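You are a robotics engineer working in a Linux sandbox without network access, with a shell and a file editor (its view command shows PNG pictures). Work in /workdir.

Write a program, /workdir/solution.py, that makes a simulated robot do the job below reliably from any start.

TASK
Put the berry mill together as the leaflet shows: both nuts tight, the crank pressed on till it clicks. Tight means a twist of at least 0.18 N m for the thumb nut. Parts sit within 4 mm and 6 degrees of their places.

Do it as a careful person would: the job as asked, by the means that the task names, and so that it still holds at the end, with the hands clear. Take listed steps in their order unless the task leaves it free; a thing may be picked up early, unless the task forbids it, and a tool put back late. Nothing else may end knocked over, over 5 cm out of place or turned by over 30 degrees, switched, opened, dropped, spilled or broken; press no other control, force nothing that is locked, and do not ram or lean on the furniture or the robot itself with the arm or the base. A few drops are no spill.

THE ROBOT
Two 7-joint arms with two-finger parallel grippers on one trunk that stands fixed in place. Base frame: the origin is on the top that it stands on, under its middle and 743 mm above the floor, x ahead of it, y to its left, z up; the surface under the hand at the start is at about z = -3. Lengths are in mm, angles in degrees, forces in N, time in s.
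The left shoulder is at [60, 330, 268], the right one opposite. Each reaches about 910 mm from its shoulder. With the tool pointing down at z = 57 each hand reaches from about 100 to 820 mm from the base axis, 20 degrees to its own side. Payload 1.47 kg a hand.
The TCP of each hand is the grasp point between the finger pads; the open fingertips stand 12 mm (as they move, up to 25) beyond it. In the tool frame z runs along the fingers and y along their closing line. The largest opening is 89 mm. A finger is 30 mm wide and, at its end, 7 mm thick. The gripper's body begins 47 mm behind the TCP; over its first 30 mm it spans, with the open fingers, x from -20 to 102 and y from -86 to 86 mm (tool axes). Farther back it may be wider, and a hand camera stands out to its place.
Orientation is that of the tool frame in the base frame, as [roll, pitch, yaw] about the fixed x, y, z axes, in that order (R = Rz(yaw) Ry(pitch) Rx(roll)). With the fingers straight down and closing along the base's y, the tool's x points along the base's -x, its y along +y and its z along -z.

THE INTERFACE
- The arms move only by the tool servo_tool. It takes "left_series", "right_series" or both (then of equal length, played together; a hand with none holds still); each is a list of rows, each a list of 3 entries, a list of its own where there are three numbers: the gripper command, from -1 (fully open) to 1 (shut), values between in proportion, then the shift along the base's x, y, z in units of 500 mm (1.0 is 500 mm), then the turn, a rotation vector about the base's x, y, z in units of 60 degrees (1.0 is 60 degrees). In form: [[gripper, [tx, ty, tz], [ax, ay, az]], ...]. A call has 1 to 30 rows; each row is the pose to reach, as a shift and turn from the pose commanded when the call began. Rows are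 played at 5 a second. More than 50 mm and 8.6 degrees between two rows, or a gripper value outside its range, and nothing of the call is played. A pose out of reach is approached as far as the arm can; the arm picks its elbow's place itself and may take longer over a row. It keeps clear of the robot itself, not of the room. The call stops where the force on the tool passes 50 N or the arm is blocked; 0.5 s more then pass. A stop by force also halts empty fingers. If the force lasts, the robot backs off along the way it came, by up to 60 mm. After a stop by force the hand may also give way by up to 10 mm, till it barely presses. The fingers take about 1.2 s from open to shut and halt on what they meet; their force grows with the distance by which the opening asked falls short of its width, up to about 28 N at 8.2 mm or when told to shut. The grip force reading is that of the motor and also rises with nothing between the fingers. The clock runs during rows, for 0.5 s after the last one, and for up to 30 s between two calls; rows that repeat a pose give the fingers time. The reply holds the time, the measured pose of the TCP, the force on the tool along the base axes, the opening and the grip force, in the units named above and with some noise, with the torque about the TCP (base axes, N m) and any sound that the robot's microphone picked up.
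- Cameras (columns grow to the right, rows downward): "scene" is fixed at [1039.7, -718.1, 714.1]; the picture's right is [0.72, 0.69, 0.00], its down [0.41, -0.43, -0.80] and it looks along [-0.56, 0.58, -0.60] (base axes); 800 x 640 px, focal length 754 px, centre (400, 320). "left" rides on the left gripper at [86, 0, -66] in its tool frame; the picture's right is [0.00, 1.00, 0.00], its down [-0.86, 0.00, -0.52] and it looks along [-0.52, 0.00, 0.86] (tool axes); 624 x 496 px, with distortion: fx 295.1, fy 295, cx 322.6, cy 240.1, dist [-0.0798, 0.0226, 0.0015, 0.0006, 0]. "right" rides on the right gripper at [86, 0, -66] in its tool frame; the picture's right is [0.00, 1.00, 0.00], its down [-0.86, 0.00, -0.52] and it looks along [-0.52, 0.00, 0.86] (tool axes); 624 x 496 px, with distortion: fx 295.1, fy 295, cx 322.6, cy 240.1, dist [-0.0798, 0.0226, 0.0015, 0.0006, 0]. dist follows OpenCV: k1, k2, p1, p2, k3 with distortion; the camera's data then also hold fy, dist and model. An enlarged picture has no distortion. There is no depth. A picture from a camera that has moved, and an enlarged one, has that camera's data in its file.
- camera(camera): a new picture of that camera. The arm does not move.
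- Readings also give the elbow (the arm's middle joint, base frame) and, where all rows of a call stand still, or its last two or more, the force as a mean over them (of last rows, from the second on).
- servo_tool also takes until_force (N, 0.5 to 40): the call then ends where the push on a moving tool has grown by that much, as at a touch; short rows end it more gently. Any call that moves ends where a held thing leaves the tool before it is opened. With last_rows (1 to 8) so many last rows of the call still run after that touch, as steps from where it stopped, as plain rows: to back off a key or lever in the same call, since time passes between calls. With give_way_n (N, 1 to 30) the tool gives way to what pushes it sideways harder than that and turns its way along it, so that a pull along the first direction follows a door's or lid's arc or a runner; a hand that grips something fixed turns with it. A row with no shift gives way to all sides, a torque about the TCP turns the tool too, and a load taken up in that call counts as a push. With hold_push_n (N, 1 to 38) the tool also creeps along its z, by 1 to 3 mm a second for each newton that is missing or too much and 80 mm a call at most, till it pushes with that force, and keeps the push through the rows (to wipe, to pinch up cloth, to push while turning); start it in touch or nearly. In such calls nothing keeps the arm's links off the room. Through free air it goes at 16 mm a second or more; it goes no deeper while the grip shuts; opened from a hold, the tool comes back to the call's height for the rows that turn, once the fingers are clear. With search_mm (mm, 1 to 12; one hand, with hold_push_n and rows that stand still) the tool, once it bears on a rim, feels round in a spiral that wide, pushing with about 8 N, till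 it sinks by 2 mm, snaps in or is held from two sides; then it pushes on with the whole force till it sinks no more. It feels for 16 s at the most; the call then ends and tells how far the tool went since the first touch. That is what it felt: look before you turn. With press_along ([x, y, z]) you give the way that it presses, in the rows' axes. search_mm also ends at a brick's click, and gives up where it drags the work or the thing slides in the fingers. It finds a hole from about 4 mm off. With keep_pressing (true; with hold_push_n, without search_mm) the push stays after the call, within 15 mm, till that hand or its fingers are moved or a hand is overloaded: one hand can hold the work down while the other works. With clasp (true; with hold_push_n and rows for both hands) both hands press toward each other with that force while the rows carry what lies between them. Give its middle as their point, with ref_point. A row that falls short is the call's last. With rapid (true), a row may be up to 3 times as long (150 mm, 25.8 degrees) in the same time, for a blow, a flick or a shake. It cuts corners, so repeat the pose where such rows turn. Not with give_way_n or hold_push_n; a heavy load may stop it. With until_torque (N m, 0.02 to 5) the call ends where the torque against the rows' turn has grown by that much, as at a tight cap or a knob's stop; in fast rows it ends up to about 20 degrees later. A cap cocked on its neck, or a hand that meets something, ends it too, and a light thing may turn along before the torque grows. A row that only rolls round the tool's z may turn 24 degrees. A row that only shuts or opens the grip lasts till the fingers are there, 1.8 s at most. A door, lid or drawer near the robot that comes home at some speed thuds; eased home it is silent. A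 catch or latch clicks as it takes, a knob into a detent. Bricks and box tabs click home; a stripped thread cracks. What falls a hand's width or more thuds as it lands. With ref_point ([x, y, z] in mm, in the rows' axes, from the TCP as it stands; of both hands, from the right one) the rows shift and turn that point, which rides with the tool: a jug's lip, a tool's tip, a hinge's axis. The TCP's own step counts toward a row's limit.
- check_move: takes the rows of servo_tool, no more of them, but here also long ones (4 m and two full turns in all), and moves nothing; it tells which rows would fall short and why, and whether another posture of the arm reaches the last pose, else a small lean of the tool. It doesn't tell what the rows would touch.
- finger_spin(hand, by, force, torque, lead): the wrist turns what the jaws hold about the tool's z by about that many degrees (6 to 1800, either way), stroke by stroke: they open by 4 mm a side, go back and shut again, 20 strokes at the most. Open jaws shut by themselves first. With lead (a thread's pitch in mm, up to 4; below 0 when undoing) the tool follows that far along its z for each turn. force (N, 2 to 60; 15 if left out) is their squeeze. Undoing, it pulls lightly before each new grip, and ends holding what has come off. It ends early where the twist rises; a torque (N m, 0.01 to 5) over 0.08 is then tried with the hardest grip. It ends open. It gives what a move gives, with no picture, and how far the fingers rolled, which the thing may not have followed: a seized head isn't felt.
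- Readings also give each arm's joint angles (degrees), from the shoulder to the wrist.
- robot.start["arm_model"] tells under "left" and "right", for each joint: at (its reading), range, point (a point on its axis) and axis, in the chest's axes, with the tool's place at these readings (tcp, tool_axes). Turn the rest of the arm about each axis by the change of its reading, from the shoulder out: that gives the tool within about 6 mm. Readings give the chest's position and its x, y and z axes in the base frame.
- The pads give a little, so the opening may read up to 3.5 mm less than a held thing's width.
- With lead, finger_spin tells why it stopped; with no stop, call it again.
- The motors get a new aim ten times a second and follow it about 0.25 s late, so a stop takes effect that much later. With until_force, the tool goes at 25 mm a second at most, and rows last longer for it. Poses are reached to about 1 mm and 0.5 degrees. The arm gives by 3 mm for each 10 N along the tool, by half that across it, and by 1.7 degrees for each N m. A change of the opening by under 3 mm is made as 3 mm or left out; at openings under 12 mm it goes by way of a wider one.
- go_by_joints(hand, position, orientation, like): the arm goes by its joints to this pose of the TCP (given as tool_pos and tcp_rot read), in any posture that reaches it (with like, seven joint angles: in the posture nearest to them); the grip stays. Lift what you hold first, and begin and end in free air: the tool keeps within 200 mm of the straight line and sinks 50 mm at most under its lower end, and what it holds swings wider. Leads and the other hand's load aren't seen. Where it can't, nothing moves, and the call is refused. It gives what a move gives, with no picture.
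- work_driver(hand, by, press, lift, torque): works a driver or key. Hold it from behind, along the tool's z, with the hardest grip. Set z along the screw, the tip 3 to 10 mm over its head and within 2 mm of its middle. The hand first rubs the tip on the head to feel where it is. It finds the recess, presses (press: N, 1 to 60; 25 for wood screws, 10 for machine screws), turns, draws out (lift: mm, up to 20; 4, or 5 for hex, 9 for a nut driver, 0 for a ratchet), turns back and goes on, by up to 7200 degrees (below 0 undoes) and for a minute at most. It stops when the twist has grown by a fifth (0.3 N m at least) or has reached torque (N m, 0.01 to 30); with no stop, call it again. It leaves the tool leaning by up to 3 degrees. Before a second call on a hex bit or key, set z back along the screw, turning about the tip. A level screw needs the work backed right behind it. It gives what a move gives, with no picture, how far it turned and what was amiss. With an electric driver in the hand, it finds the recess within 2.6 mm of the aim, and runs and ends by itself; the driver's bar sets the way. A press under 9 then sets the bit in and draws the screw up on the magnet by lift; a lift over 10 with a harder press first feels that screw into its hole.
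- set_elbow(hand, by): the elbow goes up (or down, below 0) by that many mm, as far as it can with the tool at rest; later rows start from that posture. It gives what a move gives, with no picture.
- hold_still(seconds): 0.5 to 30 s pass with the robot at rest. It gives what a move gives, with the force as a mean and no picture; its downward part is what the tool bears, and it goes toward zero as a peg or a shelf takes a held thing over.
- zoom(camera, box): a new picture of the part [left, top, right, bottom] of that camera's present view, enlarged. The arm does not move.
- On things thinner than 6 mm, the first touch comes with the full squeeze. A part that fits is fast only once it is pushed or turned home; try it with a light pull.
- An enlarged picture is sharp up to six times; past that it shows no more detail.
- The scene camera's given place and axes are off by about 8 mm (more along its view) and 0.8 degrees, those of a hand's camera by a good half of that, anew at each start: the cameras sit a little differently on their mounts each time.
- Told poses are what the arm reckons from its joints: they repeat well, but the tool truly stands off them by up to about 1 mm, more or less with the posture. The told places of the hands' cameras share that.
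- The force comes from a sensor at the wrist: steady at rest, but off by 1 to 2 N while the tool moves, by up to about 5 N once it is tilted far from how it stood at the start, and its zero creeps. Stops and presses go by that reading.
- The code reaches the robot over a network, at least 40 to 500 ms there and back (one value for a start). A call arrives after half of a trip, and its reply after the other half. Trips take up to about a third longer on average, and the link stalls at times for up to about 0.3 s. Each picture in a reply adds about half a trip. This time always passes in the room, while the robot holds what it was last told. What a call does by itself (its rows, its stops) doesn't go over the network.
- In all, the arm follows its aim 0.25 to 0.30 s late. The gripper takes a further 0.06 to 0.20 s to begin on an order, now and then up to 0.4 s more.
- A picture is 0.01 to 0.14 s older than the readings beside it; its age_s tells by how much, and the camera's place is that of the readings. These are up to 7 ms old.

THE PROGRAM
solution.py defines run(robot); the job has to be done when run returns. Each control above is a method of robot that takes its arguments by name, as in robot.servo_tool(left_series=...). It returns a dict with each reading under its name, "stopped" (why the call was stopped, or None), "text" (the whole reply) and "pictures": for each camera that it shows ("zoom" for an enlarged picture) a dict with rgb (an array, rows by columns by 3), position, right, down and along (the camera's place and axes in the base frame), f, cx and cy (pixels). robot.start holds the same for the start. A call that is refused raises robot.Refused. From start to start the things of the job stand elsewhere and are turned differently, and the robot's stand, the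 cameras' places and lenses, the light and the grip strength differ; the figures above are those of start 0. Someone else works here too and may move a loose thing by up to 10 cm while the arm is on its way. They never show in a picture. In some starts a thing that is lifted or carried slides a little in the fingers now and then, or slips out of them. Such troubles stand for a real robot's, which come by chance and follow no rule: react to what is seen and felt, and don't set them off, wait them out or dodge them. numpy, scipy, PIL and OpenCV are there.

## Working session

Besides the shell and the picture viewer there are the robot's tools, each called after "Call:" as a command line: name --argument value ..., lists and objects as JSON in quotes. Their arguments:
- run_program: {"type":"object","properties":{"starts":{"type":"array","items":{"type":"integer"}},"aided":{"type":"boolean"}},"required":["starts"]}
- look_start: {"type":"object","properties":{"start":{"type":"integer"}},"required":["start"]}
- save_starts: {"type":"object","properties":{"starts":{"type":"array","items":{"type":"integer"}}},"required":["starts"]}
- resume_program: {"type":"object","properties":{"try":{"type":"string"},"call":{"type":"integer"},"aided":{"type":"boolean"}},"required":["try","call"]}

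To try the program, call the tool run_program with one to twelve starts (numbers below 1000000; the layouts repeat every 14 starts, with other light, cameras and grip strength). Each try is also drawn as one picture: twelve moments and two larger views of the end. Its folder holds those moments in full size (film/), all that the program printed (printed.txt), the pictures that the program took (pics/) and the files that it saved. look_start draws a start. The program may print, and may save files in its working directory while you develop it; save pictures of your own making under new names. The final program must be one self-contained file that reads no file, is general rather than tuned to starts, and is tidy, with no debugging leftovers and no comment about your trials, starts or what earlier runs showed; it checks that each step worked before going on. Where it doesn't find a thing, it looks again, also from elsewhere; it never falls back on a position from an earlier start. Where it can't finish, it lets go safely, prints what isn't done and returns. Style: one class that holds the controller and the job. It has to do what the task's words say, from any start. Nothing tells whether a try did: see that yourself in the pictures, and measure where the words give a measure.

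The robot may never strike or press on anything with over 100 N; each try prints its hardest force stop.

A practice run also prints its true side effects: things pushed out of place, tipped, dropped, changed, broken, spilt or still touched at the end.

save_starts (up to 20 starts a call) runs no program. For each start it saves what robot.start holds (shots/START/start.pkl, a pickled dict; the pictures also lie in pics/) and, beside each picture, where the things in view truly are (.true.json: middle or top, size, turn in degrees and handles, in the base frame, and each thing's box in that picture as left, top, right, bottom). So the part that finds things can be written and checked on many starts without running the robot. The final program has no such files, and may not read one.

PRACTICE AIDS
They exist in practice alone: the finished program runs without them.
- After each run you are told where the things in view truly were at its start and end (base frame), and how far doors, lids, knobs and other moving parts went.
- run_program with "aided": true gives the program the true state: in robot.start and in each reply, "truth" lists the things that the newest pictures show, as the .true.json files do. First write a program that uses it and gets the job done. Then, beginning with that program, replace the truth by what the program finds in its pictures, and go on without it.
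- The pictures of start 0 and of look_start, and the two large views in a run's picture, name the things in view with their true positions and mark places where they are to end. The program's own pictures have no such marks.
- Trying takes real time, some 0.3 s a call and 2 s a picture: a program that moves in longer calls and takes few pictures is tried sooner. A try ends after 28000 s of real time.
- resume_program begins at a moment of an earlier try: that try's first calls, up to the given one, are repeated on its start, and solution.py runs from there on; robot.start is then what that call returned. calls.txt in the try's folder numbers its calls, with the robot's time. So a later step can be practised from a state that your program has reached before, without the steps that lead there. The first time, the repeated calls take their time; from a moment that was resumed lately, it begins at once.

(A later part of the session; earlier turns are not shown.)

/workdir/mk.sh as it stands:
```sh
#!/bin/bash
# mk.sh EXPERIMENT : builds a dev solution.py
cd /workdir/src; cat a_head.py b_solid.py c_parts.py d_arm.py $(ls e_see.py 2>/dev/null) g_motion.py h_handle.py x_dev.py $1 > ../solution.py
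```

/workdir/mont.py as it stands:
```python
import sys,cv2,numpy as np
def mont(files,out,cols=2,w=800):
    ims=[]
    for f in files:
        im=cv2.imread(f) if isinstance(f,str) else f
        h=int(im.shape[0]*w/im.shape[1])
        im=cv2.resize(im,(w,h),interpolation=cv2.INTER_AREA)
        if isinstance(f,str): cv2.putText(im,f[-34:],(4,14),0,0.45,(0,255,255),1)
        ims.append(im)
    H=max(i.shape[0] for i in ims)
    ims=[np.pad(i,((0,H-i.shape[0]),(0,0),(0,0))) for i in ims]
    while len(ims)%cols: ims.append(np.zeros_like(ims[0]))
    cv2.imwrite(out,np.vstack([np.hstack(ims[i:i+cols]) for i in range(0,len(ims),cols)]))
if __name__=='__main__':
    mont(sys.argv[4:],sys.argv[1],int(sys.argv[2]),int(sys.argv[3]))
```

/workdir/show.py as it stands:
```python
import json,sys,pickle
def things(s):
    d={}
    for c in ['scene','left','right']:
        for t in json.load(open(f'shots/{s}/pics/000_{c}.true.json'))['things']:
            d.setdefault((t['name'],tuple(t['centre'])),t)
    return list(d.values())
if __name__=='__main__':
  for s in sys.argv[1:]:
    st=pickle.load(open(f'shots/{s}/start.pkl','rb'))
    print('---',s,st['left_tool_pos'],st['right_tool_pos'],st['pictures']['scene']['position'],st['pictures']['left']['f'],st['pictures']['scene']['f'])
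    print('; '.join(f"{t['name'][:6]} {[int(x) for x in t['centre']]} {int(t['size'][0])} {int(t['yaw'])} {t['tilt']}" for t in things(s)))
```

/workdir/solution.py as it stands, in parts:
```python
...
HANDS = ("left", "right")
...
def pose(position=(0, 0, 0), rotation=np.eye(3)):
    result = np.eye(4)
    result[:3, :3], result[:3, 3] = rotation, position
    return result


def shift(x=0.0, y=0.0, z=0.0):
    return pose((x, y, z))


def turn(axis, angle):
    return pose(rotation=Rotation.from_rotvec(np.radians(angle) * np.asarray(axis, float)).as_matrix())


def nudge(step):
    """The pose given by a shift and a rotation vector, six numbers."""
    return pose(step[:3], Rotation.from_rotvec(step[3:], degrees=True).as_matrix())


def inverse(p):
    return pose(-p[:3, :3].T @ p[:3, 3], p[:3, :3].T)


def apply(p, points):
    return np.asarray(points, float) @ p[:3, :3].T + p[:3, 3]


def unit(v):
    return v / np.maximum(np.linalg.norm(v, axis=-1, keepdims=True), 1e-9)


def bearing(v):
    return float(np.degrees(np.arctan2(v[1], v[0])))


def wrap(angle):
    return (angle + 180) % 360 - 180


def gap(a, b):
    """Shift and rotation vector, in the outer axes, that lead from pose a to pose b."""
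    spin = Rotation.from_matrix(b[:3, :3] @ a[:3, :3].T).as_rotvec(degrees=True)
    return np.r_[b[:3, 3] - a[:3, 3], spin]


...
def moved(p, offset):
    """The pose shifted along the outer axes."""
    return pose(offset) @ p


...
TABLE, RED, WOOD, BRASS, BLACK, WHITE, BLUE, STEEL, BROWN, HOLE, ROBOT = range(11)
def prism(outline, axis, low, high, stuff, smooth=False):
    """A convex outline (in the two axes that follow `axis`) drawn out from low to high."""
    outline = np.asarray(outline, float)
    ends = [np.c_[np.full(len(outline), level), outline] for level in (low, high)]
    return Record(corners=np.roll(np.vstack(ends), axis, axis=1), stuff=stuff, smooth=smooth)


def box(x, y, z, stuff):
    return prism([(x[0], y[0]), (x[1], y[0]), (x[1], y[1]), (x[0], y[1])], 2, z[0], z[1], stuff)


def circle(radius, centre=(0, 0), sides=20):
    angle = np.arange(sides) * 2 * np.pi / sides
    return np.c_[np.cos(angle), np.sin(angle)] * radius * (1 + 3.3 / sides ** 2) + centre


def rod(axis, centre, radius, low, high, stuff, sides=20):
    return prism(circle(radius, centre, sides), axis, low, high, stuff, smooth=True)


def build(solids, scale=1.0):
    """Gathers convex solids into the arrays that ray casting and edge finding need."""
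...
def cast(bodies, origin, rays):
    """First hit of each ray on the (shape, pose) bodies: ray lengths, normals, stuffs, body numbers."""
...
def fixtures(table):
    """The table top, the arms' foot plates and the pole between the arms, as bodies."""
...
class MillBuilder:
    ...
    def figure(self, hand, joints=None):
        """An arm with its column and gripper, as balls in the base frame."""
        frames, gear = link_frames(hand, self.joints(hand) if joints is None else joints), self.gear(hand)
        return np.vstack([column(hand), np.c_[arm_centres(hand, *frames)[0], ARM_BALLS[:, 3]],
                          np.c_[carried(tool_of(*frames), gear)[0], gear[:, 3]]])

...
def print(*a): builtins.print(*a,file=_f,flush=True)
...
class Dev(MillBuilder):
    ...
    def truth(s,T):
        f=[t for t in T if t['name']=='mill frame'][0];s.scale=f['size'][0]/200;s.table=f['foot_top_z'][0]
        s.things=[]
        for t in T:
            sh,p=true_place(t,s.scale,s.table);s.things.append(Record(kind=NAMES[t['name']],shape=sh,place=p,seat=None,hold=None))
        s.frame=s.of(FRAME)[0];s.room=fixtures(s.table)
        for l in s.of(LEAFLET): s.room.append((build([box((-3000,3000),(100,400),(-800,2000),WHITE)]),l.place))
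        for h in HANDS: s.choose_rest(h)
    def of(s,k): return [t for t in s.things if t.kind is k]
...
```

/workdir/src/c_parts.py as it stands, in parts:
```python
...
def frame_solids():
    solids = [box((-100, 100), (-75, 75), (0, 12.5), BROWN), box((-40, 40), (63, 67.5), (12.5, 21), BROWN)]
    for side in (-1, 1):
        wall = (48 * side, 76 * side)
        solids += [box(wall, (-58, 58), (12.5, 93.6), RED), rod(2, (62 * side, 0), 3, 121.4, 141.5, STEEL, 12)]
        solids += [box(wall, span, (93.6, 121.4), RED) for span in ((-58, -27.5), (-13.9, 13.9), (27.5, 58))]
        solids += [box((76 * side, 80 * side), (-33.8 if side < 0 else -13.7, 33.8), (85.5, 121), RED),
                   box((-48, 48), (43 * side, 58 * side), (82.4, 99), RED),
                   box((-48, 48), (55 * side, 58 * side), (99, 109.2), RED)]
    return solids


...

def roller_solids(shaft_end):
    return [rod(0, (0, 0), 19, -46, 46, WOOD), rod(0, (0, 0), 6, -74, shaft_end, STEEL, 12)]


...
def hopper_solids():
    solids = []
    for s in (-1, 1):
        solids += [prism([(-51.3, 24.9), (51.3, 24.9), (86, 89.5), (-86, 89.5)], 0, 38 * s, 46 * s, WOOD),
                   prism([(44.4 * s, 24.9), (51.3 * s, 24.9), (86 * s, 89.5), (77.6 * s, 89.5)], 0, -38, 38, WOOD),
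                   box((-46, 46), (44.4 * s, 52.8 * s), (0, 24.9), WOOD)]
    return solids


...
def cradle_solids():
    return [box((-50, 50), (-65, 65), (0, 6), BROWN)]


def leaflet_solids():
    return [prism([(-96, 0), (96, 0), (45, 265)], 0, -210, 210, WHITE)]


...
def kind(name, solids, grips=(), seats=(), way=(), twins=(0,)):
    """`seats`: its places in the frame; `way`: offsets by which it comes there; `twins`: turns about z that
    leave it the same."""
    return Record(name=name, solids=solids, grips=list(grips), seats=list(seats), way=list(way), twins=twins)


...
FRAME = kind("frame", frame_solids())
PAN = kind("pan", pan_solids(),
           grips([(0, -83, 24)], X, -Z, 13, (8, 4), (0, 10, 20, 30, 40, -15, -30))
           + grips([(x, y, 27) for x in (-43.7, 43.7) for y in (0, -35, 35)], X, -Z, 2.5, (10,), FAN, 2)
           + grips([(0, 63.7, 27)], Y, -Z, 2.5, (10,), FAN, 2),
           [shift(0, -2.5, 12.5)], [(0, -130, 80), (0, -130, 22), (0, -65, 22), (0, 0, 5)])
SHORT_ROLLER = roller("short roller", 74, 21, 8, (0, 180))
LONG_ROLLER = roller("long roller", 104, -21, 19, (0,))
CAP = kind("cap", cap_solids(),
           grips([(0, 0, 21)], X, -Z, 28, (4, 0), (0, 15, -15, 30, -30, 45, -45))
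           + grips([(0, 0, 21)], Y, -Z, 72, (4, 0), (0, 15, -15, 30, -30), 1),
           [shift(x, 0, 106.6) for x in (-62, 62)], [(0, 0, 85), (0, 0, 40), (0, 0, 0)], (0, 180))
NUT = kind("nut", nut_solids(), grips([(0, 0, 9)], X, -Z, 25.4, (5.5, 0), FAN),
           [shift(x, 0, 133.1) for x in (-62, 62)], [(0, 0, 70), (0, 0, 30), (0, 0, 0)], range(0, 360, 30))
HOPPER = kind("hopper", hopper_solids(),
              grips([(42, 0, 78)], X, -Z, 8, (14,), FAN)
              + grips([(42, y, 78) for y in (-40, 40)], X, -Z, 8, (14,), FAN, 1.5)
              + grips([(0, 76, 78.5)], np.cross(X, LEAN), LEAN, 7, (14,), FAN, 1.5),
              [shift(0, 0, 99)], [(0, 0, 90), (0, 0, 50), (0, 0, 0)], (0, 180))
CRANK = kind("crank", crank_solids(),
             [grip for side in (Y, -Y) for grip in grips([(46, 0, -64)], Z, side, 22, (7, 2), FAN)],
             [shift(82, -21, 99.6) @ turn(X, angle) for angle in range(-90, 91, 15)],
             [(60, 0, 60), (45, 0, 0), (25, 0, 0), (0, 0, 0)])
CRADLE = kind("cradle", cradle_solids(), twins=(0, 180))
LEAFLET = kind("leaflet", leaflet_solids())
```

View /workdir/v/a.png

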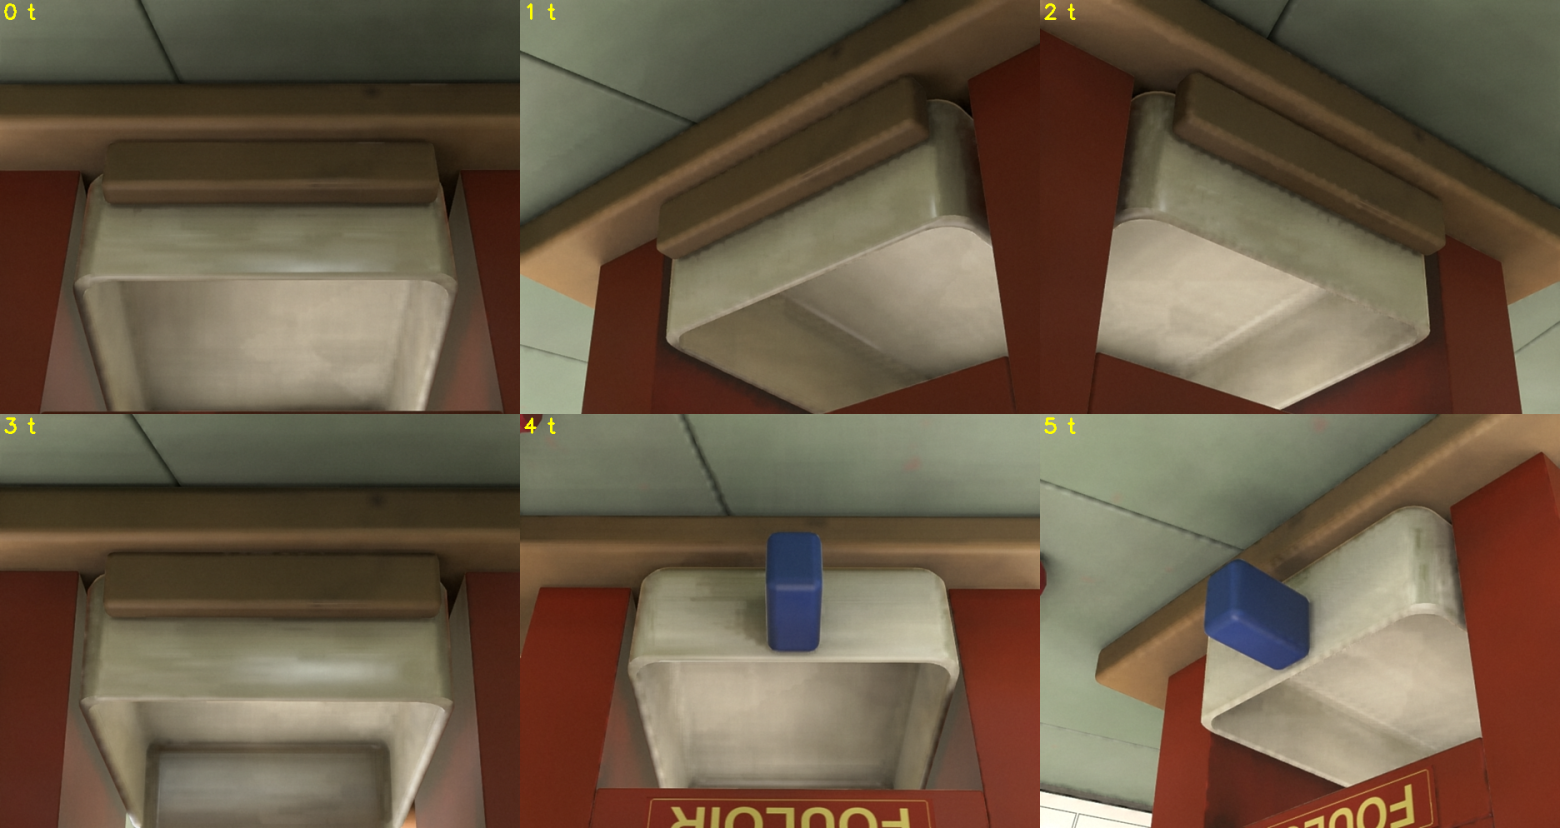

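```bash
cd /workdir
python - <<'E'
s=open('src/c_parts.py').read()
s=s.replace('(63, 67.5), (12.5, 21)','(60.5, 68), (12.5, 23)').replace('shift(0, -2.5, 12.5)','shift(0, -4.5, 12.5)').replace('[shift(0, 0, 99)]','[shift(0, 0, 100.3)]')
open('src/c_parts.py','w').write(s)
E
./mk.sh _x.py
cat > t6.py <<'E'
exec(open('solution.py').read())
from show import things
import matplotlib; matplotlib.use('Agg'); import matplotlib.pyplot as plt
D={k:[] for k in range(13)}
for s in list(range(29))+[42,56,1000,1001,1002]:
    st=pickle.load(open(f'shots/{s}/start.pkl','rb'));m=Dev(Record(start=st));m.truth(things(s))
    for cam in('scene','left','right'):
        c=st['pictures'][cam];im=c['rgb']
        if cam!='scene': im=cv2.undistort(im,np.array([[c['f'],0,c['cx']],[0,c['fy'],c['cy']],[0,0,1]]),np.array(c['dist']))
        H,W=im.shape[:2];v,u=np.mgrid[0:H:2,0:W:2];R=np.array([c['right'],c['down'],c['along']])
        rays=np.c_[(u.ravel()-c['cx'])/c['f'],(v.ravel()-c['cy'])/c['f'],np.ones(u.size)]@R;o=np.array(c['position'])
        d,n,stf,own=cast([(t.shape,t.place) for t in m.things],o,rays)
        for i,t in enumerate(m.things):
            if t.kind is LEAFLET: stf[own==i]=11
        P=o+rays*((m.table-o[2])/rays[:,2])[:,None]
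        mid=np.array([t.place[:2,3] for t in m.things if t.kind is not LEAFLET])
        stf[(own<0)&(np.linalg.norm(P[:,None,:2]-mid,axis=2).min(1)>110)]=12
        stf=stf.reshape(u.shape);mask=np.zeros(u.shape,np.uint8)
        for h in HANDS:
            for b in m.figure(h):
                q=R@(b[:3]-o)
                if q[2]>b[3]+5: cv2.circle(mask,(int((q[0]/q[2]*c['f']+c['cx'])/2),int((q[1]/q[2]*c['f']+c['cy'])/2)),int((b[3]+8)/q[2]*c['f']/2)+1,1,-1)
        if cam!='scene': mask[135:]=1
        L=np.log(cv2.GaussianBlur(im,(0,0),.8)[::2,::2].astype(float)+6);Fe=np.dstack([L[...,0]-L[...,1],L[...,2]-L[...,1],L.mean(2)])
        tb=(stf==0)&(mask==0)
        if tb.sum()<300: continue
        ref=np.median(Fe[tb],0);D[12].append(ref)
        for k in range(12):
            e=cv2.erode((stf==k).astype(np.uint8),np.ones((3,3) if k in(BLACK,BLUE,STEEL,BRASS) else (7,7)))&(mask==0)
            x=Fe[e>0]-ref;x=x[np.random.permutation(len(x))[:150]]
            if k!=0: x=x[np.hypot(x[:,0],x[:,1])>.06]
            D[k].append(x)
fig,ax=plt.subplots(1,2,figsize=(14,6.5));col={0:'g',1:'r',2:'orange',3:'y',4:'k',5:'c',6:'b',8:'saddlebrown',11:'m'}
for k in col:
    x=np.vstack(D[k]);print(k,len(x),np.percentile(x,[10,50,90],axis=0).T.round(2).tolist());x=x[np.random.permutation(len(x))[:1500]]
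    ax[0].plot(x[:,0],x[:,1],'.',c=col[k],ms=2);ax[1].plot(x[:,0],x[:,2],'.',c=col[k],ms=2)
print(np.percentile(D[12],[0,10,50,90,100],axis=0).T.round(2));plt.tight_layout();plt.savefig('v/a.png',dpi=90);pickle.dump(D,open('col.pkl','wb'))
E
python t6.py
```

```text
Traceback (most recent call last):
  File "/workdir/t6.py", line 3, in <module>
    import matplotlib; matplotlib.use('Agg'); import matplotlib.pyplot as plt
    ^^^^^^^^^^^^^^^^^
ModuleNotFoundError: No module named 'matplotlib'
```

View /workdir/v/a.png

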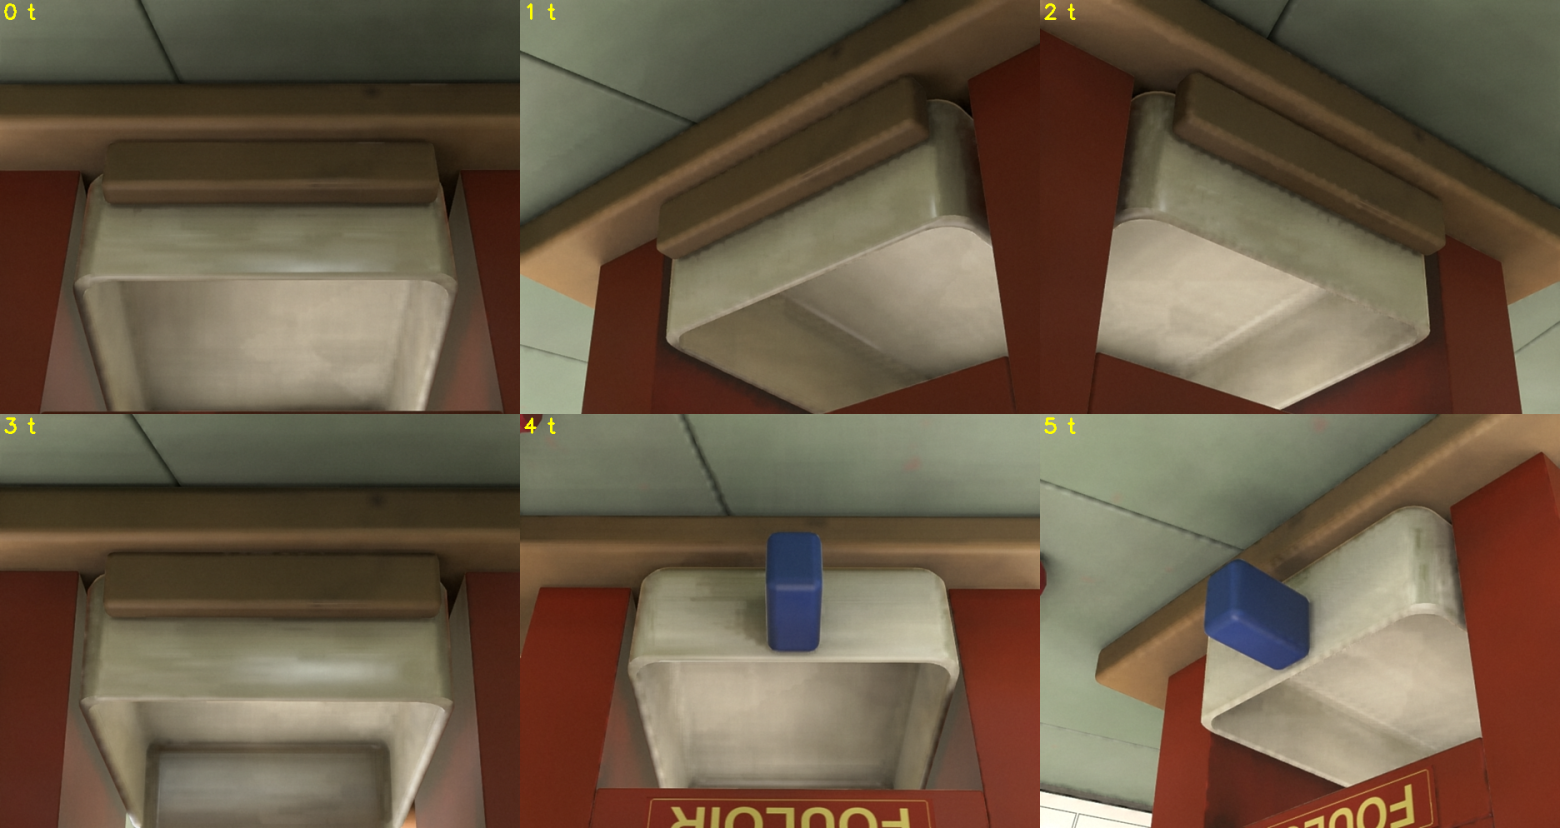

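```bash
cd /workdir; python - <<'E'
s=open('t6.py').read()
s=s.replace("import matplotlib; matplotlib.use('Agg'); import matplotlib.pyplot as plt\n","")
s=s[:s.index('fig,ax')]+'''
im=np.full((560,1200,3),255,np.uint8);col={0:(0,160,0),1:(0,0,255),2:(0,150,255),3:(0,210,210),4:(0,0,0),5:(255,200,0),6:(255,0,0),8:(20,60,130),11:(255,0,255)}
for k in col:
    x=np.vstack(D[k]);print(k,len(x),np.percentile(x,[10,50,90],axis=0).T.round(2).tolist());x=x[np.random.permutation(len(x))[:1500]]
    for p in x: cv2.circle(im,(int(160+p[0]*250),int(280-p[1]*200)),1,col[k],-1);cv2.circle(im,(int(760+p[0]*250),int(170-p[2]*200)),1,col[k],-1)
print(np.percentile(D[12],[0,10,50,90,100],axis=0).T.round(2));cv2.imwrite('v/a.png',im);pickle.dump(D,open('col.pkl','wb'))
'''
open('t6.py','w').write(s)
E
python t6.py
```

```text
0 15300 [[-0.02, -0.0, 0.02], [-0.02, -0.0, 0.02], [-0.17, 0.01, 0.12]]
1 13878 [[0.58, 0.82, 1.06], [-0.34, -0.02, 0.23], [-1.34, -0.85, -0.23]]
2 10655 [[0.27, 0.34, 0.42], [-0.36, -0.2, -0.09], [-0.46, 0.06, 0.29]]
3 11259 [[0.1, 0.3, 0.4], [-0.94, -0.52, -0.16], [-0.79, -0.18, 0.38]]
4 2034 [[0.04, 0.09, 0.13], [0.07, 0.17, 0.24], [-1.17, -0.65, -0.27]]
5 9911 [[0.1, 0.13, 0.16], [0.03, 0.1, 0.18], [-0.03, 0.41, 0.68]]
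6 1039 [[-0.18, -0.05, 0.1], [0.11, 0.44, 0.56], [-0.83, -0.2, 0.16]]
8 12987 [[0.23, 0.29, 0.34], [-0.15, -0.05, 0.06], [-0.71, -0.35, -0.09]]
11 13143 [[0.1, 0.14, 0.32], [-0.0, 0.1, 0.17], [-0.37, 0.35, 0.6]]
[[-0.19 -0.14 -0.08 -0.01  0.07]
 [-0.41 -0.32 -0.25 -0.17 -0.08]
 [ 4.24  4.49  4.65  4.85  4.98]]
```

View /workdir/v/a.png

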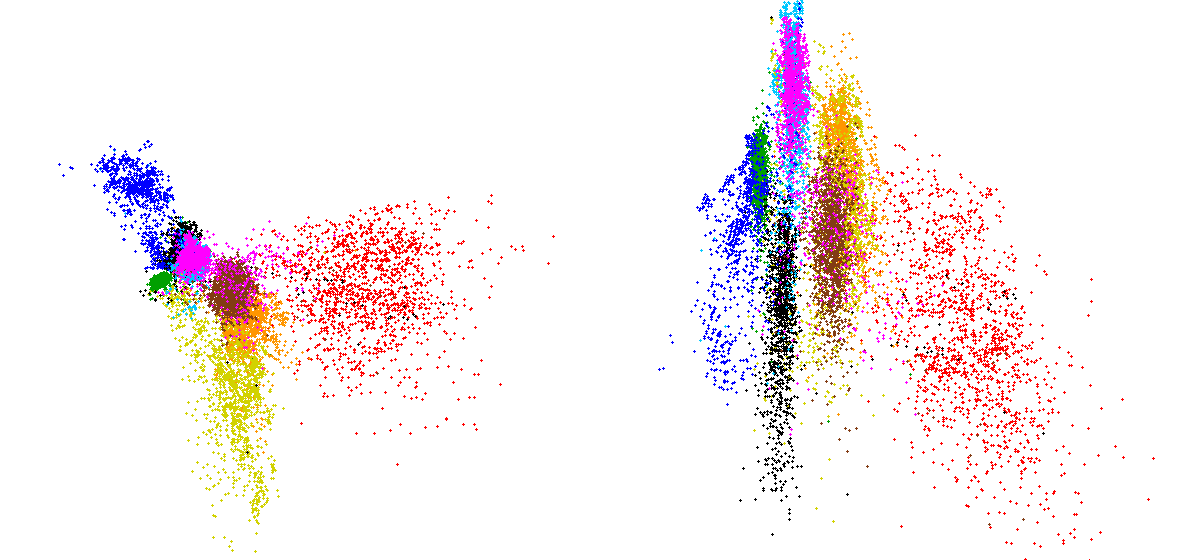

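```bash
cd /workdir; cat > t7.py <<'E'
exec(open('solution.py').read())
from show import things
for s in range(0,14):
    T={t['name']:t for t in things(s)};k=T['mill frame']['size'][0]/200;z=T['mill frame']['foot_top_z'][0]
    o=''
    if 'roller cradle' in T and 'long-shafted roller' in T and 'short-shafted roller' in T:
        c=T['roller cradle'];P=inverse(shift(*c['centre'][:2],z)@turn(Z,c['yaw']))
        o=str((np.array(c['size'])/k).round())+''.join(f" {(apply(P,T[n]['centre'])/k).round()} {wrap(T[n]['yaw']-c['yaw']):.0f}" for n in('long-shafted roller','short-shafted roller'))
    print(s,o,T.get('leaflet',{}).get('size'))
E
python t7.py; python - <<'E'
import cv2
from mont import mont
mont([cv2.imread('/workdir/shots/2/pics/000_scene.png'),cv2.imread('/workdir/shots/7/pics/000_scene.png')],'/workdir/v/a.png',2,640)
E
```

```text
0  [420.0, 193.0, 265.0]
1 [100. 131.  20.] [ 15. -34.  27.] -90 [-0. 39. 27.] -90 [398.0, 183.0, 252.0]
2  [396.0, 182.0, 250.0]
3 [101. 130.  20.] [ 15. -34.  28.] -90 [ 0. 38. 28.] -90 None
4 [100. 131.  20.] [ 15. -34.  27.] -90 [-0. 38. 27.] -90 [412.0, 189.0, 260.0]
5 [101. 130.  20.] [ 15. -34.  26.] -90 [-0. 38. 26.] -90 [435.0, 199.0, 275.0]
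6 [101. 130.  20.] [ 14. -34.  26.] -90 [-1. 38. 26.] -90 [445.0, 204.0, 281.0]
7 [100. 130.  20.] [ 14. -34.  28.] -90 [-0. 38. 28.] -90 [433.0, 199.0, 274.0]
8 [101. 130.  20.] [ 16. -35.  26.] -90 [-0. 37. 26.] -90 [407.0, 187.0, 257.0]
9  [421.0, 193.0, 266.0]
10 [ 99. 130.  19.] [ 16. -34.  26.] -90 [-1. 39. 26.] -90 [405.0, 186.0, 256.0]
11 [101. 130.  21.] [ 14. -34.  27.] -90 [-1. 38. 27.] -90 [413.0, 190.0, 261.0]
12 [100. 129.  20.] [ 16. -35.  27.] -90 [-1. 38. 27.] -90 [420.0, 193.0, 265.0]
13 [100. 130.  20.] [ 15. -34.  27.] -90 [-1. 38. 27.] -90 [408.0, 187.0, 258.0]
```

View /workdir/v/a.png

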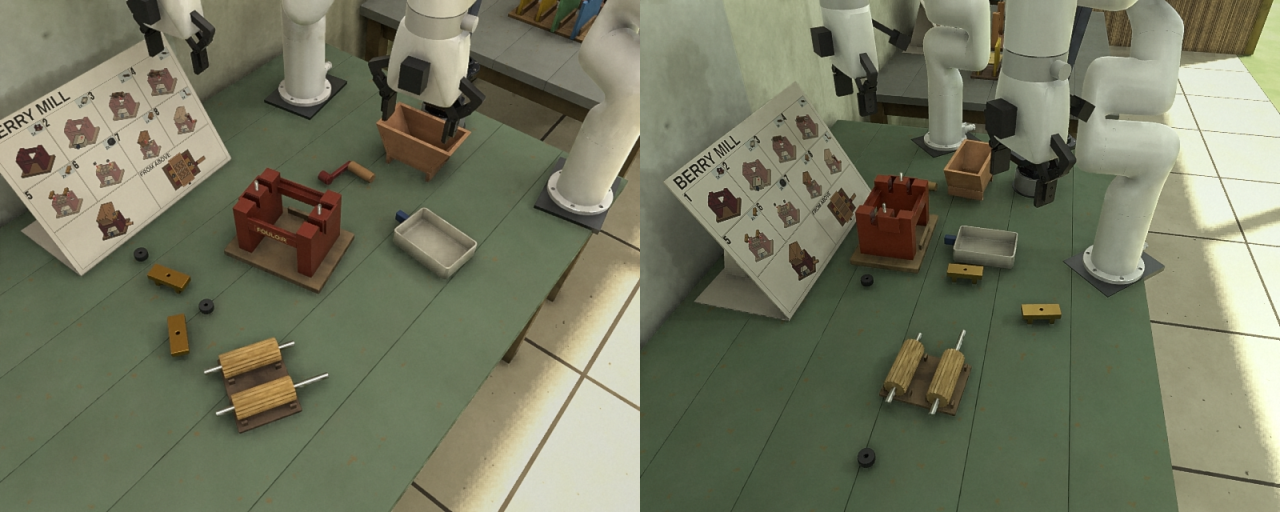

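```bash
cd /workdir; cat > src/e_see.py <<'E'
# ------------------------------------------------------------------ seeing

# The stuffs' colours against the table's, as log(R/G), log(B/G), log(brightness): middles, then spreads.
COLOURS = np.array([
    (0.00, 0.00, -0.05, 0.03, 0.035, 0.45), (0.82, -0.03, -0.80, 0.19, 0.25, 0.55),
    (0.34, -0.21, 0.00, 0.07, 0.11, 0.40), (0.31, -0.58, -0.15, 0.09, 0.25, 0.50),
    (0.09, 0.17, -0.85, 0.05, 0.08, 0.35), (0.125, 0.09, 0.35, 0.04, 0.08, 0.35),
    (-0.08, 0.46, -0.25, 0.09, 0.11, 0.45), (0.10, 0.13, 0.20, 0.05, 0.07, 0.60),
    (0.29, -0.05, -0.36, 0.055, 0.09, 0.30), (0.09, 0.17, -0.85, 0.05, 0.08, 0.45)], np.float32)


def make_view(camera, picture, mount, balls, margin):
    """An undistorted picture with its camera's pose, and the depth at which the robot's balls cover it."""
    told = pose(picture["position"], np.array([picture["right"], picture["down"], picture["along"]]).T)
    rgb = picture["rgb"].astype(np.float32)
    level = np.log(cv2.GaussianBlur(rgb, (0, 0), 1.0) + 6)
    view = Record(camera=camera, told=told, place=told @ mount, f=picture["f"], table=None,
                  centre=np.array([picture["cx"], picture["cy"]]) - 0.5, size=np.array(rgb.shape[1::-1]),
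                  tint=np.dstack([level[..., 0] - level[..., 1], level[..., 2] - level[..., 1], level.mean(2)]),
                  smooth=cv2.GaussianBlur(np.sqrt(rgb) * 16, (0, 0), 0.8),
                  robot=np.full(rgb.shape[:2], 1e6, np.float32))
    centres = apply(inverse(view.place), balls[:, :3])
    for i in np.argsort(-centres[:, 2]):
        rim = centres[i] + np.c_[circle(balls[i, 3] + margin, sides=10), np.zeros(10)] @ across(centres[i])
        if rim[:, 2].min() > 3:
            outline = np.clip(project(view, rim), -2e4, 2e4).astype(np.int32)
            cv2.fillConvexPoly(view.robot, outline, float(centres[i, 2] - balls[i, 3] / 2))
    return view


def across(direction):
    """Three unit rows: two across the direction and one along it."""
    along = unit(np.asarray(direction, float))
    first = unit(np.cross(along, X if abs(along[0]) < 0.8 else Y))
    return np.array([first, np.cross(along, first), along])


def project(view, local):
    return local[..., :2] / np.maximum(local[..., 2:], 1e-3) * view.f + view.centre


def rays_to(view, spots):
    return np.c_[(spots - view.centre) / view.f, np.ones(len(spots))]


def pick(image, spots):
    """The image's values at the spots, (..., 2)."""
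    flat = spots.reshape(-1, 2).astype(np.float32)
    rows = np.resize(flat, (len(flat) // 1000 + 1, 1000, 2))
    values = cv2.remap(image, rows, None, cv2.INTER_LINEAR, borderMode=cv2.BORDER_REPLICATE)
    return values.reshape(-1, *image.shape[2:])[:len(flat)].reshape(*spots.shape[:-1], *image.shape[2:])


def in_sight(view, local, border=2):
    """Which points, in the camera's frame, lie in the picture and are not behind the robot."""
    spots = project(view, local)
    inside = ((spots > border) & (spots < view.size - 1 - border)).all(-1) & (local[..., 2] > 20)
    columns, rows = np.clip(np.round(spots), 0, view.size - 1).astype(int).T
    return inside & (view.robot[rows, columns] > local[..., 2])


def table_tint(view, table):
    """The greenest of the common colours where the view meets the table top, or None."""
    local = apply(inverse(view.place), plan_grid((400, 0, table), 75, 8.0))
    tint = pick(view.tint, project(view, local))[in_sight(view, local)]
    if len(tint) < 300:
        return None
    counts, reds, blues = np.histogram2d(tint[:, 0], tint[:, 1], 80, ((-0.5, 0.3), (-0.7, 0.1)))
    counts = ndimage.gaussian_filter(counts, 1.5)
    peaks = np.argwhere((counts == ndimage.maximum_filter(counts, 7)) & (counts > 0.2 * counts.max()))
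    red, blue = min(peaks, key=lambda peak: 2 * peak[0] + peak[1])
    return np.median(tint[np.hypot(tint[:, 0] - reds[red], tint[:, 1] - blues[blue]) < 0.05], axis=0)


def likeness(view, spots):
    """For each spot and stuff, how well the colour suits it: 1 for the stuff that it suits best."""
    misfit = ((((pick(view.tint, spots) - view.table)[..., None, :] - COLOURS[:, :3]) / COLOURS[:, 3:]) ** 2).sum(-1)
    return np.exp((misfit.min(-1, keepdims=True) - misfit) / 5).astype(np.float32)


def plan_grid(middle, half, step):
    """A level square of (2 half + 1)^2 points, x in the outer order."""
    line = np.arange(-half, half + 1) * step
    return np.stack(np.meshgrid(line, line, [0.0], indexing="ij"), -1).reshape(-1, 3) + middle


def plan_view(view, grid, bodies):
    """The picture laid onto a grid: likenesses (n, n, stuffs) and where neither robot nor bodies show."""
    side, local = int(np.sqrt(len(grid))), apply(inverse(view.place), grid)
    seen, origin = in_sight(view, local), view.place[:3, 3]
    colours = np.zeros((len(grid), len(COLOURS)), np.float32)
    colours[seen] = likeness(view, project(view, local[seen]))
    covered = np.zeros(len(grid), bool)
    covered[seen] = cast(bodies, origin, grid[seen] - origin)[3] >= 0
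    seen = seen.reshape(side, side) & ~ndimage.binary_dilation(covered.reshape(side, side))
    return colours.reshape(side, side, -1) * seen[..., None], seen.astype(np.float32)


def likely_spots(views, shape, stuff, level, bodies, middle, reach, count):
    """Places where the views show a patch of the stuff that is about as large as the shape."""
    step = max(shape.radius / 8, reach / 150)
    grid = plan_grid((middle[0], middle[1], level), int(reach / step), step)
    total, weight, size = 0.0, 0.5, shape.radius / step
    for view in views:
        colours, seen = plan_view(view, grid, bodies)
        near, wide = (ndimage.gaussian_filter(seen, share * size) for share in (0.35, 1.1))
        patch = ndimage.gaussian_filter(colours[..., stuff], 0.35 * size)
        table = ndimage.gaussian_filter(colours[..., TABLE], 1.1 * size) / np.maximum(wide, 0.1)
        total, weight = total + patch * np.minimum(table * 2, 1), weight + near
    score = total / weight
    peaks = np.flatnonzero((score == ndimage.maximum_filter(score, int(size) + 2)) & (score > 0.06))
    return grid[peaks[np.argsort(-score.ravel()[peaks])[:count]]]


def match(views, shape, places, slack, bodies):
    """Slides the shape, in each of the places, up to `slack` over the table; the best score and place."""
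    step, half = shape.radius / 13, 22
    middle, spare = np.mean([apply(place, shape.middle) for place in places], axis=0), int(slack / step) + 1
    inner, side = plan_grid(middle, half, step), 2 * half + 1
    laid = [(view, *plan_view(view, plan_grid(middle, half + spare, step), bodies)) for view in views]
    worth = [seen[half:-half, half:-half].mean() * unit(view.place[:3, 3] - middle)[2] for view, _, seen in laid]
    laid = [laid[i] for i in np.argsort(worth)[::-1][:3]]
    main, best = shape.stuff[0], (0.0, places[0])
    for place in places:
        suits, asked = 0.0, 0.0
        for view, colours, seen in laid:
            origin = view.place[:3, 3]
            _, _, stuff, owner = (array.reshape(side, side, -1)[..., 0]
                                  for array in cast([(shape, place)], origin, inner - origin))
            body = owner >= 0
            ring = ndimage.binary_dilation(body, iterations=2) & ~body
            foreign = np.maximum(colours[..., main], 0.6 * (seen - colours[..., TABLE]))
            asked = asked + slide(foreign, ring) + 0.15 * body.sum() / len(laid)
            for each in np.unique(stuff[body]):
                patch = (stuff == each) * (body.sum() / (stuff == each).sum()) ** 0.25
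                suits, asked = suits + slide(colours[..., each], patch), asked + slide(seen, patch)
        score = suits / (asked + 1e-6) * 1.15
        if score.max() > best[0]:
            offset = (np.array(np.unravel_index(score.argmax(), score.shape)) - spare) * step
            best = float(score.max()), moved(place, (*offset, 0))
    return best


def slide(image, template):
    return cv2.matchTemplate(np.ascontiguousarray(image), template.astype(np.float32), cv2.TM_CCORR)


def resting(shape, down, yaw, spot, table):
    """The shape lying on the table with its side `down` below and its middle over the spot."""
    rotation = Rotation.align_vectors([-Z], [down])[0].as_matrix()
    place = turn(Z, yaw) @ pose(rotation=rotation)
    middle = apply(place, shape.middle)
    return moved(place, (spot[0] - middle[0], spot[1] - middle[1], table - apply(place, shape.corners)[:, 2].min()))


def search(views, kind, shape, faces, table, bodies, middle=(400, 0), reach=800.0, count=4):
    """Where the views may show such a thing lying on one of the faces: (score, place) pairs, the best first."""
    level = apply(resting(shape, faces[0], 0, middle, table), shape.middle)[2]
    found = []
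    for spot in likely_spots(views, shape, shape.stuff[0], level, bodies, middle, reach, count):
        for down in faces:
            period = 360 / len(kind.twins) if abs(down[2]) == 1 else 360
            places = [resting(shape, down, yaw, spot, table) for yaw in np.arange(0, period, 20)]
            score, place = match(views, shape, places, shape.radius * 0.7, bodies)
            if score > 0.25:
                pivot = pose(apply(place, shape.middle))
                places = [pivot @ turn(Z, yaw) @ inverse(pivot) @ place for yaw in range(-12, 13, 4)]
                found.append(match(views, shape, places, shape.radius * 0.2, bodies))
    return sorted(found, key=lambda pair: -pair[0])


def find_leaflet(views, table, bodies):
    """The leaflet, from the notch that it cuts into the table and from its print: score and place."""
    step, half = 10.0, 115
    grids = [plan_grid((350, 0, table + height), half, step) for height in (0, 150)]
    low, high = ([plan_view(view, grid, bodies) for view in views] for grid in grids)
    green = np.max([ndimage.grey_opening(ndimage.grey_closing(colours[..., TABLE], 2), 2) for colours, _ in low], 0)
    known = np.max([seen for _, seen in low], axis=0)
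    printed = np.max([ndimage.gaussian_filter(colours[..., [RED, BROWN]].max(-1) * ndimage.maximum_filter(
        colours[..., WHITE] > 0.8, 7), 2) for colours, _ in high], axis=0).clip(0, 0.25) * 4
    cells, best = plan_grid((0, 0, 0), 45, step), (-np.inf, None)
    for yaw in range(0, 360, 4):
        x, y, _ = apply(turn(Z, -yaw), cells).T.reshape(3, 91, 91)

        def mean(image, across_from, across_to, near, far):
            area = (abs(x) >= across_from) & (abs(x) < across_to) & (y > near) & (y < far)
            return slide(image, area / area.sum())

        score = (mean(2 * green - known, 0, 220, -136, -100) + mean(known - 2 * green, 0, 200, -92, -50)
                 + mean(2 * green - known, 222, 270, -110, -50) - 3 * mean(green, 0, 190, -50, 90)
                 - 3 * mean(green, 0, 380, 150, 230) + 2 * mean(printed, 0, 190, -50, 20))
        if score.max() > best[0]:
            offset = (np.array(np.unravel_index(score.argmax(), score.shape)) - (half - 45)) * step
            best = float(score.max()), shift(350 + offset[0], offset[1], table) @ turn(Z, yaw)
    return best


def edge_points(view, shape, local, others, spacing=6.0):
    """Points of the shape (at `local` in the camera's frame) on edges that should show, and their pixel normals."""
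    front = (shape.normals @ inverse(local)[:3, 3] > shape.levels)[shape.faces]
    ends = shape.corners[shape.edges[(front[:, 0] != front[:, 1]) | (front[:, 0] & ~shape.smooth)]]
    spans = np.diff(project(view, apply(local, ends)), axis=1)[:, 0]
    counts = np.minimum(np.linalg.norm(spans, axis=1) / spacing + 0.7, 60).astype(int)
    share = np.concatenate([(np.arange(count) + 0.5) / max(count, 1) for count in counts])[:, None]
    ends, normals = np.repeat(ends, counts, 0), np.repeat(unit(spans)[:, ::-1] * (1, -1), counts, 0)
    points = ends[:, 0] * (1 - share) + ends[:, 1] * share
    shown = in_sight(view, apply(local, points), 6)
    points, normals = points[shown], normals[shown]
    spots = project(view, apply(local, points))
    bodies = [(shape, local)] + [(other_shape, inverse(view.place) @ place) for other_shape, place in others]
    rays = rays_to(view, np.vstack([spots, spots + 1.5 * normals, spots - 1.5 * normals]))
    depth, facing, stuff, _ = (np.split(array, 3) for array in cast(bodies, np.zeros(3), rays))
    step = (stuff[1] != stuff[2]) | ((facing[1] * facing[2]).sum(1) < 0.9) | (abs(depth[1] - depth[2]) > 6)
    shown = step & (depth[0] > apply(local, points)[:, 2] - 0.8)
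    return points[shown], normals[shown]


def edge_offsets(view, spots, normals, reach):
    """How far along each normal the most telling edge of the picture lies; nan where there is none."""
    steps = np.arange(-reach - 1, reach + 1.01, 0.5)
    lines = spots[:, None] + normals[:, None] * steps[:, None]
    profile = sum(pick(view.smooth, lines + normals[:, None, ::-1] * (side, -side)) for side in (-2, 0, 2)) / 3
    change = profile[:, 2:] - profile[:, :-2]
    slope = np.linalg.norm(change - 0.6 * change.mean(2, keepdims=True), axis=2)
    before, here, after, steps = slope[:, :-2], slope[:, 1:-1], slope[:, 2:], steps[2:-2]
    worth = np.where((here > before) & (here >= after), np.sqrt(here) * np.exp(-(steps / reach) ** 2), 0)
    best = np.arange(len(spots)), worth.argmax(1)
    bend = np.minimum(before[best] - 2 * here[best] + after[best], -1e-6)
    return np.where(worth[best] > 0.9, steps[best[1]] + 0.25 * (before[best] - after[best]) / bend, np.nan)


def fit_edges(views, shape, model, spreads, others=(), reaches=(9, 6, 4, 3, 2)):
    """Adjusts numbers, each expected within its spread, till the shape at model(numbers, view), a pose in the
    camera's frame, lies on the pictures' edges. Returns them and the share of its edges that were found."""
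    spreads, numbers, support = np.asarray(spreads, float), np.zeros(len(spreads)), 0.0
    for reach in reaches:
        pairs, asked = [], 0
        for view in views:
            local = model(numbers * spreads, view)
            points, normals = edge_points(view, shape, local, others)
            spots = project(view, apply(local, points))
            offsets = edge_offsets(view, spots, normals, reach) if len(points) else np.zeros(0)
            found, asked = np.isfinite(offsets), asked + len(points)
            pairs.append((view, points[found], normals[found], ((spots * normals).sum(1) + offsets)[found]))

        def misses(trial):
            return np.concatenate([(project(view, apply(model(trial * spreads, view), points)) * normals).sum(1) - at
                                   for view, points, normals, at in pairs])

        miss = misses(numbers)
        if len(miss) < 8:
            return numbers * spreads, 0.0
        rates = np.column_stack([(misses(numbers + 0.01 * axis) - miss) / 0.01 for axis in np.eye(len(numbers))])
        step = np.zeros(len(numbers))
        for _ in range(6):
            weights = min(1, 60 * len(views) / len(miss)) / (1 + ((miss + rates @ step) / (reach / 3)) ** 2)
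            step = -np.linalg.solve((rates.T * weights) @ rates + np.eye(len(step)), (rates.T * weights) @ miss + numbers)
        numbers, support = numbers + step, np.sum(abs(miss + rates @ step) < 1.5) / asked
    return numbers * spreads, support


def refine(views, shape, place, spreads, others=(), axes=np.eye(3), reaches=(9, 6, 4, 3, 2)):
    """The place put right by the edges, free within the spreads along and about the axes; also the support."""
    pivot = pose(apply(place, shape.middle), axes)

    def placed(numbers):
        return pivot @ nudge(numbers) @ inverse(pivot) @ place

    numbers, support = fit_edges(views, shape, lambda numbers, view: inverse(view.place) @ placed(numbers),
                                 spreads, others, reaches)
    return placed(numbers), support


def agreement(view, shape, place, others=()):
    """How well the view's colours suit the shape at the place, and the share of the shape that it shows."""
    origin = view.place[:3, 3]
    middle = apply(place, shape.middle)
    rays = plan_grid((0, 0, 0), 20, shape.radius / 18) @ across(middle - origin) + middle - origin
    depth, _, stuff, owner = cast([(shape, place)], origin, rays)
    rays, depth, stuff = rays[owner == 0], depth[owner == 0], stuff[owner == 0]
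    local = (rays * depth[:, None]) @ view.place[:3, :3]
    shown = in_sight(view, local) & (cast(others, origin, rays)[0] > depth)
    if not shown.any():
        return 0.0, 0.0
    return likeness(view, project(view, local[shown]))[np.arange(shown.sum()), stuff[shown]].mean(), shown.mean()


E
python - <<'E'
s=open('src/c_parts.py').read()
s=s.replace('''    solids = [box((-100, 100), (-75, 75), (0, 12.5), BROWN), box((-40, 40), (60.5, 68), (12.5, 23), BROWN)]
''','''    solids = []
''').replace('''(99, 109.2), RED)]
    return solids
''','''(99, 109.2), RED)]
    return solids + [box((-100, 100), (-75, 75), (0, 12.5), BROWN), box((-40, 40), (60.5, 68), (12.5, 23), BROWN)]
''')
s=s.replace('''def roller_solids(shaft_end):
    return [rod(0, (0, 0), 19, -46, 46, WOOD), rod(0, (0, 0), 6, -74, shaft_end, STEEL, 12)]''','''def roller_solids(shaft_end, centre=(0, 0)):
    return [rod(0, centre, 19, -46, 46, WOOD), rod(0, centre, 6, -74, shaft_end, STEEL, 12)]''')
s=s.replace('''(0, 6), BROWN)]''','''(0, 7.8), BROWN)]''')
s=s.replace('''    return [prism([(-96, 0), (96, 0), (45, 265)], 0, -210, 210, WHITE)]''','''    return [prism([(-96, 0), (-92, 0), (49, 265), (45, 265)], 0, -210, 210, WHITE),
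            box((-210, 210), (-92, 96), (0, 2), WHITE)]''')
s=s.replace('''CRADLE = kind(''','''IN_CRADLE = [(LONG_ROLLER, shift(0, -34.3, 26.8)), (SHORT_ROLLER, shift(0, 38, 26.8))]
FULL_CRADLE = kind("rollers", roller_solids(104, (-34.3, 26.8)) + roller_solids(74, (38, 26.8)) + cradle_solids())
CRADLE = kind(''')
open('src/c_parts.py','w').write(s)
E
./mk.sh _x.py
cat > t8.py <<'E'
exec(open('solution.py').read())
from show import things
import sys
def startviews(s):
    st=pickle.load(open(f'shots/{s}/start.pkl','rb'));m=Dev(Record(start=st));m.truth(things(s));V=[]
    balls=np.vstack([m.figure(h) for h in HANDS])
    for cam in('scene','left','right'):
        c=dict(st['pictures'][cam])
        if cam!='scene': c['rgb']=cv2.undistort(c['rgb'],np.array([[c['f'],0,c['cx']],[0,c['fy'],c['cy']],[0,0,1]]),np.array(c['dist']))
        v=make_view(cam,c,np.eye(4),balls,14 if cam=='scene' else 4);v.table=table_tint(v,0);v.rgb=c['rgb']
        if v.table is not None: V.append(v)
    return m,V
if __name__=='__main__':
  for s in map(int,sys.argv[1:]):
    m,V=startviews(s);t0=time.time();B=fixtures(-4)[1:]
    sc,L=find_leaflet(V,-4,B);sh=build(LEAFLET.solids);o=f'{s} leaf {sc:.1f}'
    for l in m.of(LEAFLET): g=gap(l.place,L);o+=f' {(g[:3]@l.place[:3,:3])[:2].round()} {g[5]:.0f}'
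    B+=[(sh,L),(build([box((-3000,3000),(100,400),(-800,2000),WHITE)]),L)]
    for k in(FRAME,HOPPER,PAN,FULL_CRADLE,CRANK,CAP,NUT):
        sh=build(k.solids,.96);R=search(V,k,sh,[Y,-Y] if k is CRANK else [-Z],-4,B,count=5 if k in(CAP,NUT) else 3)
        tr=m.of(CRADLE if k is FULL_CRADLE else k);n=2 if k in(CAP,NUT) else 1;o+=' |'+k.name[:3]
        for i,(sc,p) in enumerate(R[:n+1]):
            if i<n:
                B.append((sh,p));e=min([(np.linalg.norm((apply(p,sh.middle)-apply(t.place,sh.middle))[:2]),abs((bearing(p[:3,0])-bearing(t.place[:3,0])+90)%180-90)) for t in tr],default=(-1,0))
                o+=f' {sc*100:.0f}'+(f'[{e[0]:.0f},{e[1]:.0f}]' if e[0]>22 or(e[1]>10 and k is not NUT) else '')
            else: o+=f'/{sc*100:.0f}'
    print(o,'%.0fs'%(time.time()-t0))
E
export OMP_NUM_THREADS=1 OPENBLAS_NUM_THREADS=1; (python t8.py 0 1 2 3 4 5 6 > o1.txt 2>&1 &  python t8.py 7 8 9 10 11 12 13 > o2.txt 2>&1; wait); cat o1.txt o2.txt
```

```text
0 leaf 4.0 [-20.  28.] 16 |fra 85/33 |hop 79 |pan 83/77 |rol 46/30 |cra 72/51 |cap 75[6,12] 71[823,88]/53 |nut 86[923,87] 86[936,81]/80 5s
1 leaf 4.2 [-13.   4.] 1 |fra 85 |hop 73/39 |pan 79[412,21]/75 |rol 85[26,1]/34 |cra 32[337,70]/29 |cap 89 84/41 |nut 88 77[453,64]/68 5s
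2 leaf 4.6 [-6.  7.] -3 |fra 94/40 |hop 67/34 |pan 90[680,59]/88 |rol 80/68 |cra 36[1025,49]/36 |cap 81 59[529,4]/56 |nut 80[682,57] 77[718,65]/75 5s
3 leaf 4.7 |fra 86/39 |hop 53[82,69]/48 |pan 87[32,0]/85 |rol 77[34,0]/65 |cra 76/42 |cap 84 71[22,3]/32 |nut 69[470,49] 68[491,69]/64 4s
4 leaf 3.9 [25.  6.] 1 |fra 78/43 |hop 69/45 |pan 80[548,71]/75 |rol 85/51 |cra 79/66 |cap 62[25,63] 56[896,18]/39 |nut 69[372,83] 57[456,67]/55 5s
5 leaf 4.0 [-11.  -2.] 2 |fra 82/27 |hop 79/46 |pan 86/83 |rol 90/52 |cra 74/55 |cap 81 80[804,47]/74 |nut 81 71/53 5s
6 leaf 3.8 [-8.  2.] -1 |fra 84 |hop 53/42 |pan 85/78 |rol 88 |cra 78/47 |cap 79 |nut 79[206,10] 75[445,2]/74 3s
7 leaf 4.3 [ 3. -1.] 1 |fra 84/48 |hop 89/43 |pan 95/87 |rol 92[38,0]/26 |cra 67[150,7]/65 |cap 86 81/44 |nut 83 80/76 5s
8 leaf 4.6 [16. 10.] -1 |fra 82/32 |hop 72[30,0]/39 |pan 84/80 |rol 81/42 |cra 63/47 |cap 80[813,76] 70[885,40]/62 |nut 86 85[196,51]/84 5s
9 leaf 3.9 [-7.  8.] -1 |fra 83 |hop 55[613,2]/48 |pan 92/79 |rol 39/35 |cra 77/71 |cap 84 81/48 |nut 85[244,78] 85/75 4s
10 leaf 3.6 [-5.  9.] -5 |fra 78/29 |hop 40[406,33]/34 |pan 78[1174,44]/75 |rol 57[28,1]/39 |cra 63[239,65]/60 |cap 71 70/43 |nut 75 72[310,54]/65 5s
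11 leaf 4.0 [-5. 24.] 1 |fra 82/37 |hop 79/53 |pan 86/76 |rol 86[34,3]/51 |cra 80/54 |cap 82 40[1097,22]/38 |nut 79 75[197,63]/73 5s
12 leaf 3.4 [1. 7.] -1 |fra 82/26 |hop 78/48 |pan 79[608,67]/75 |rol 86/34 |cra 51[494,14]/40 |cap 82 59[602,52]/58 |nut 88 86/75 5s
13 leaf 4.3 [19.  8.] 2 |fra 97/31 |hop 68[8,15]/54 |pan 79[477,68]/77 |rol 80/40 |cra 72/56 |cap 74[874,62] 64[770,78]/49 |nut 86 58[194,61]/58 5s
```

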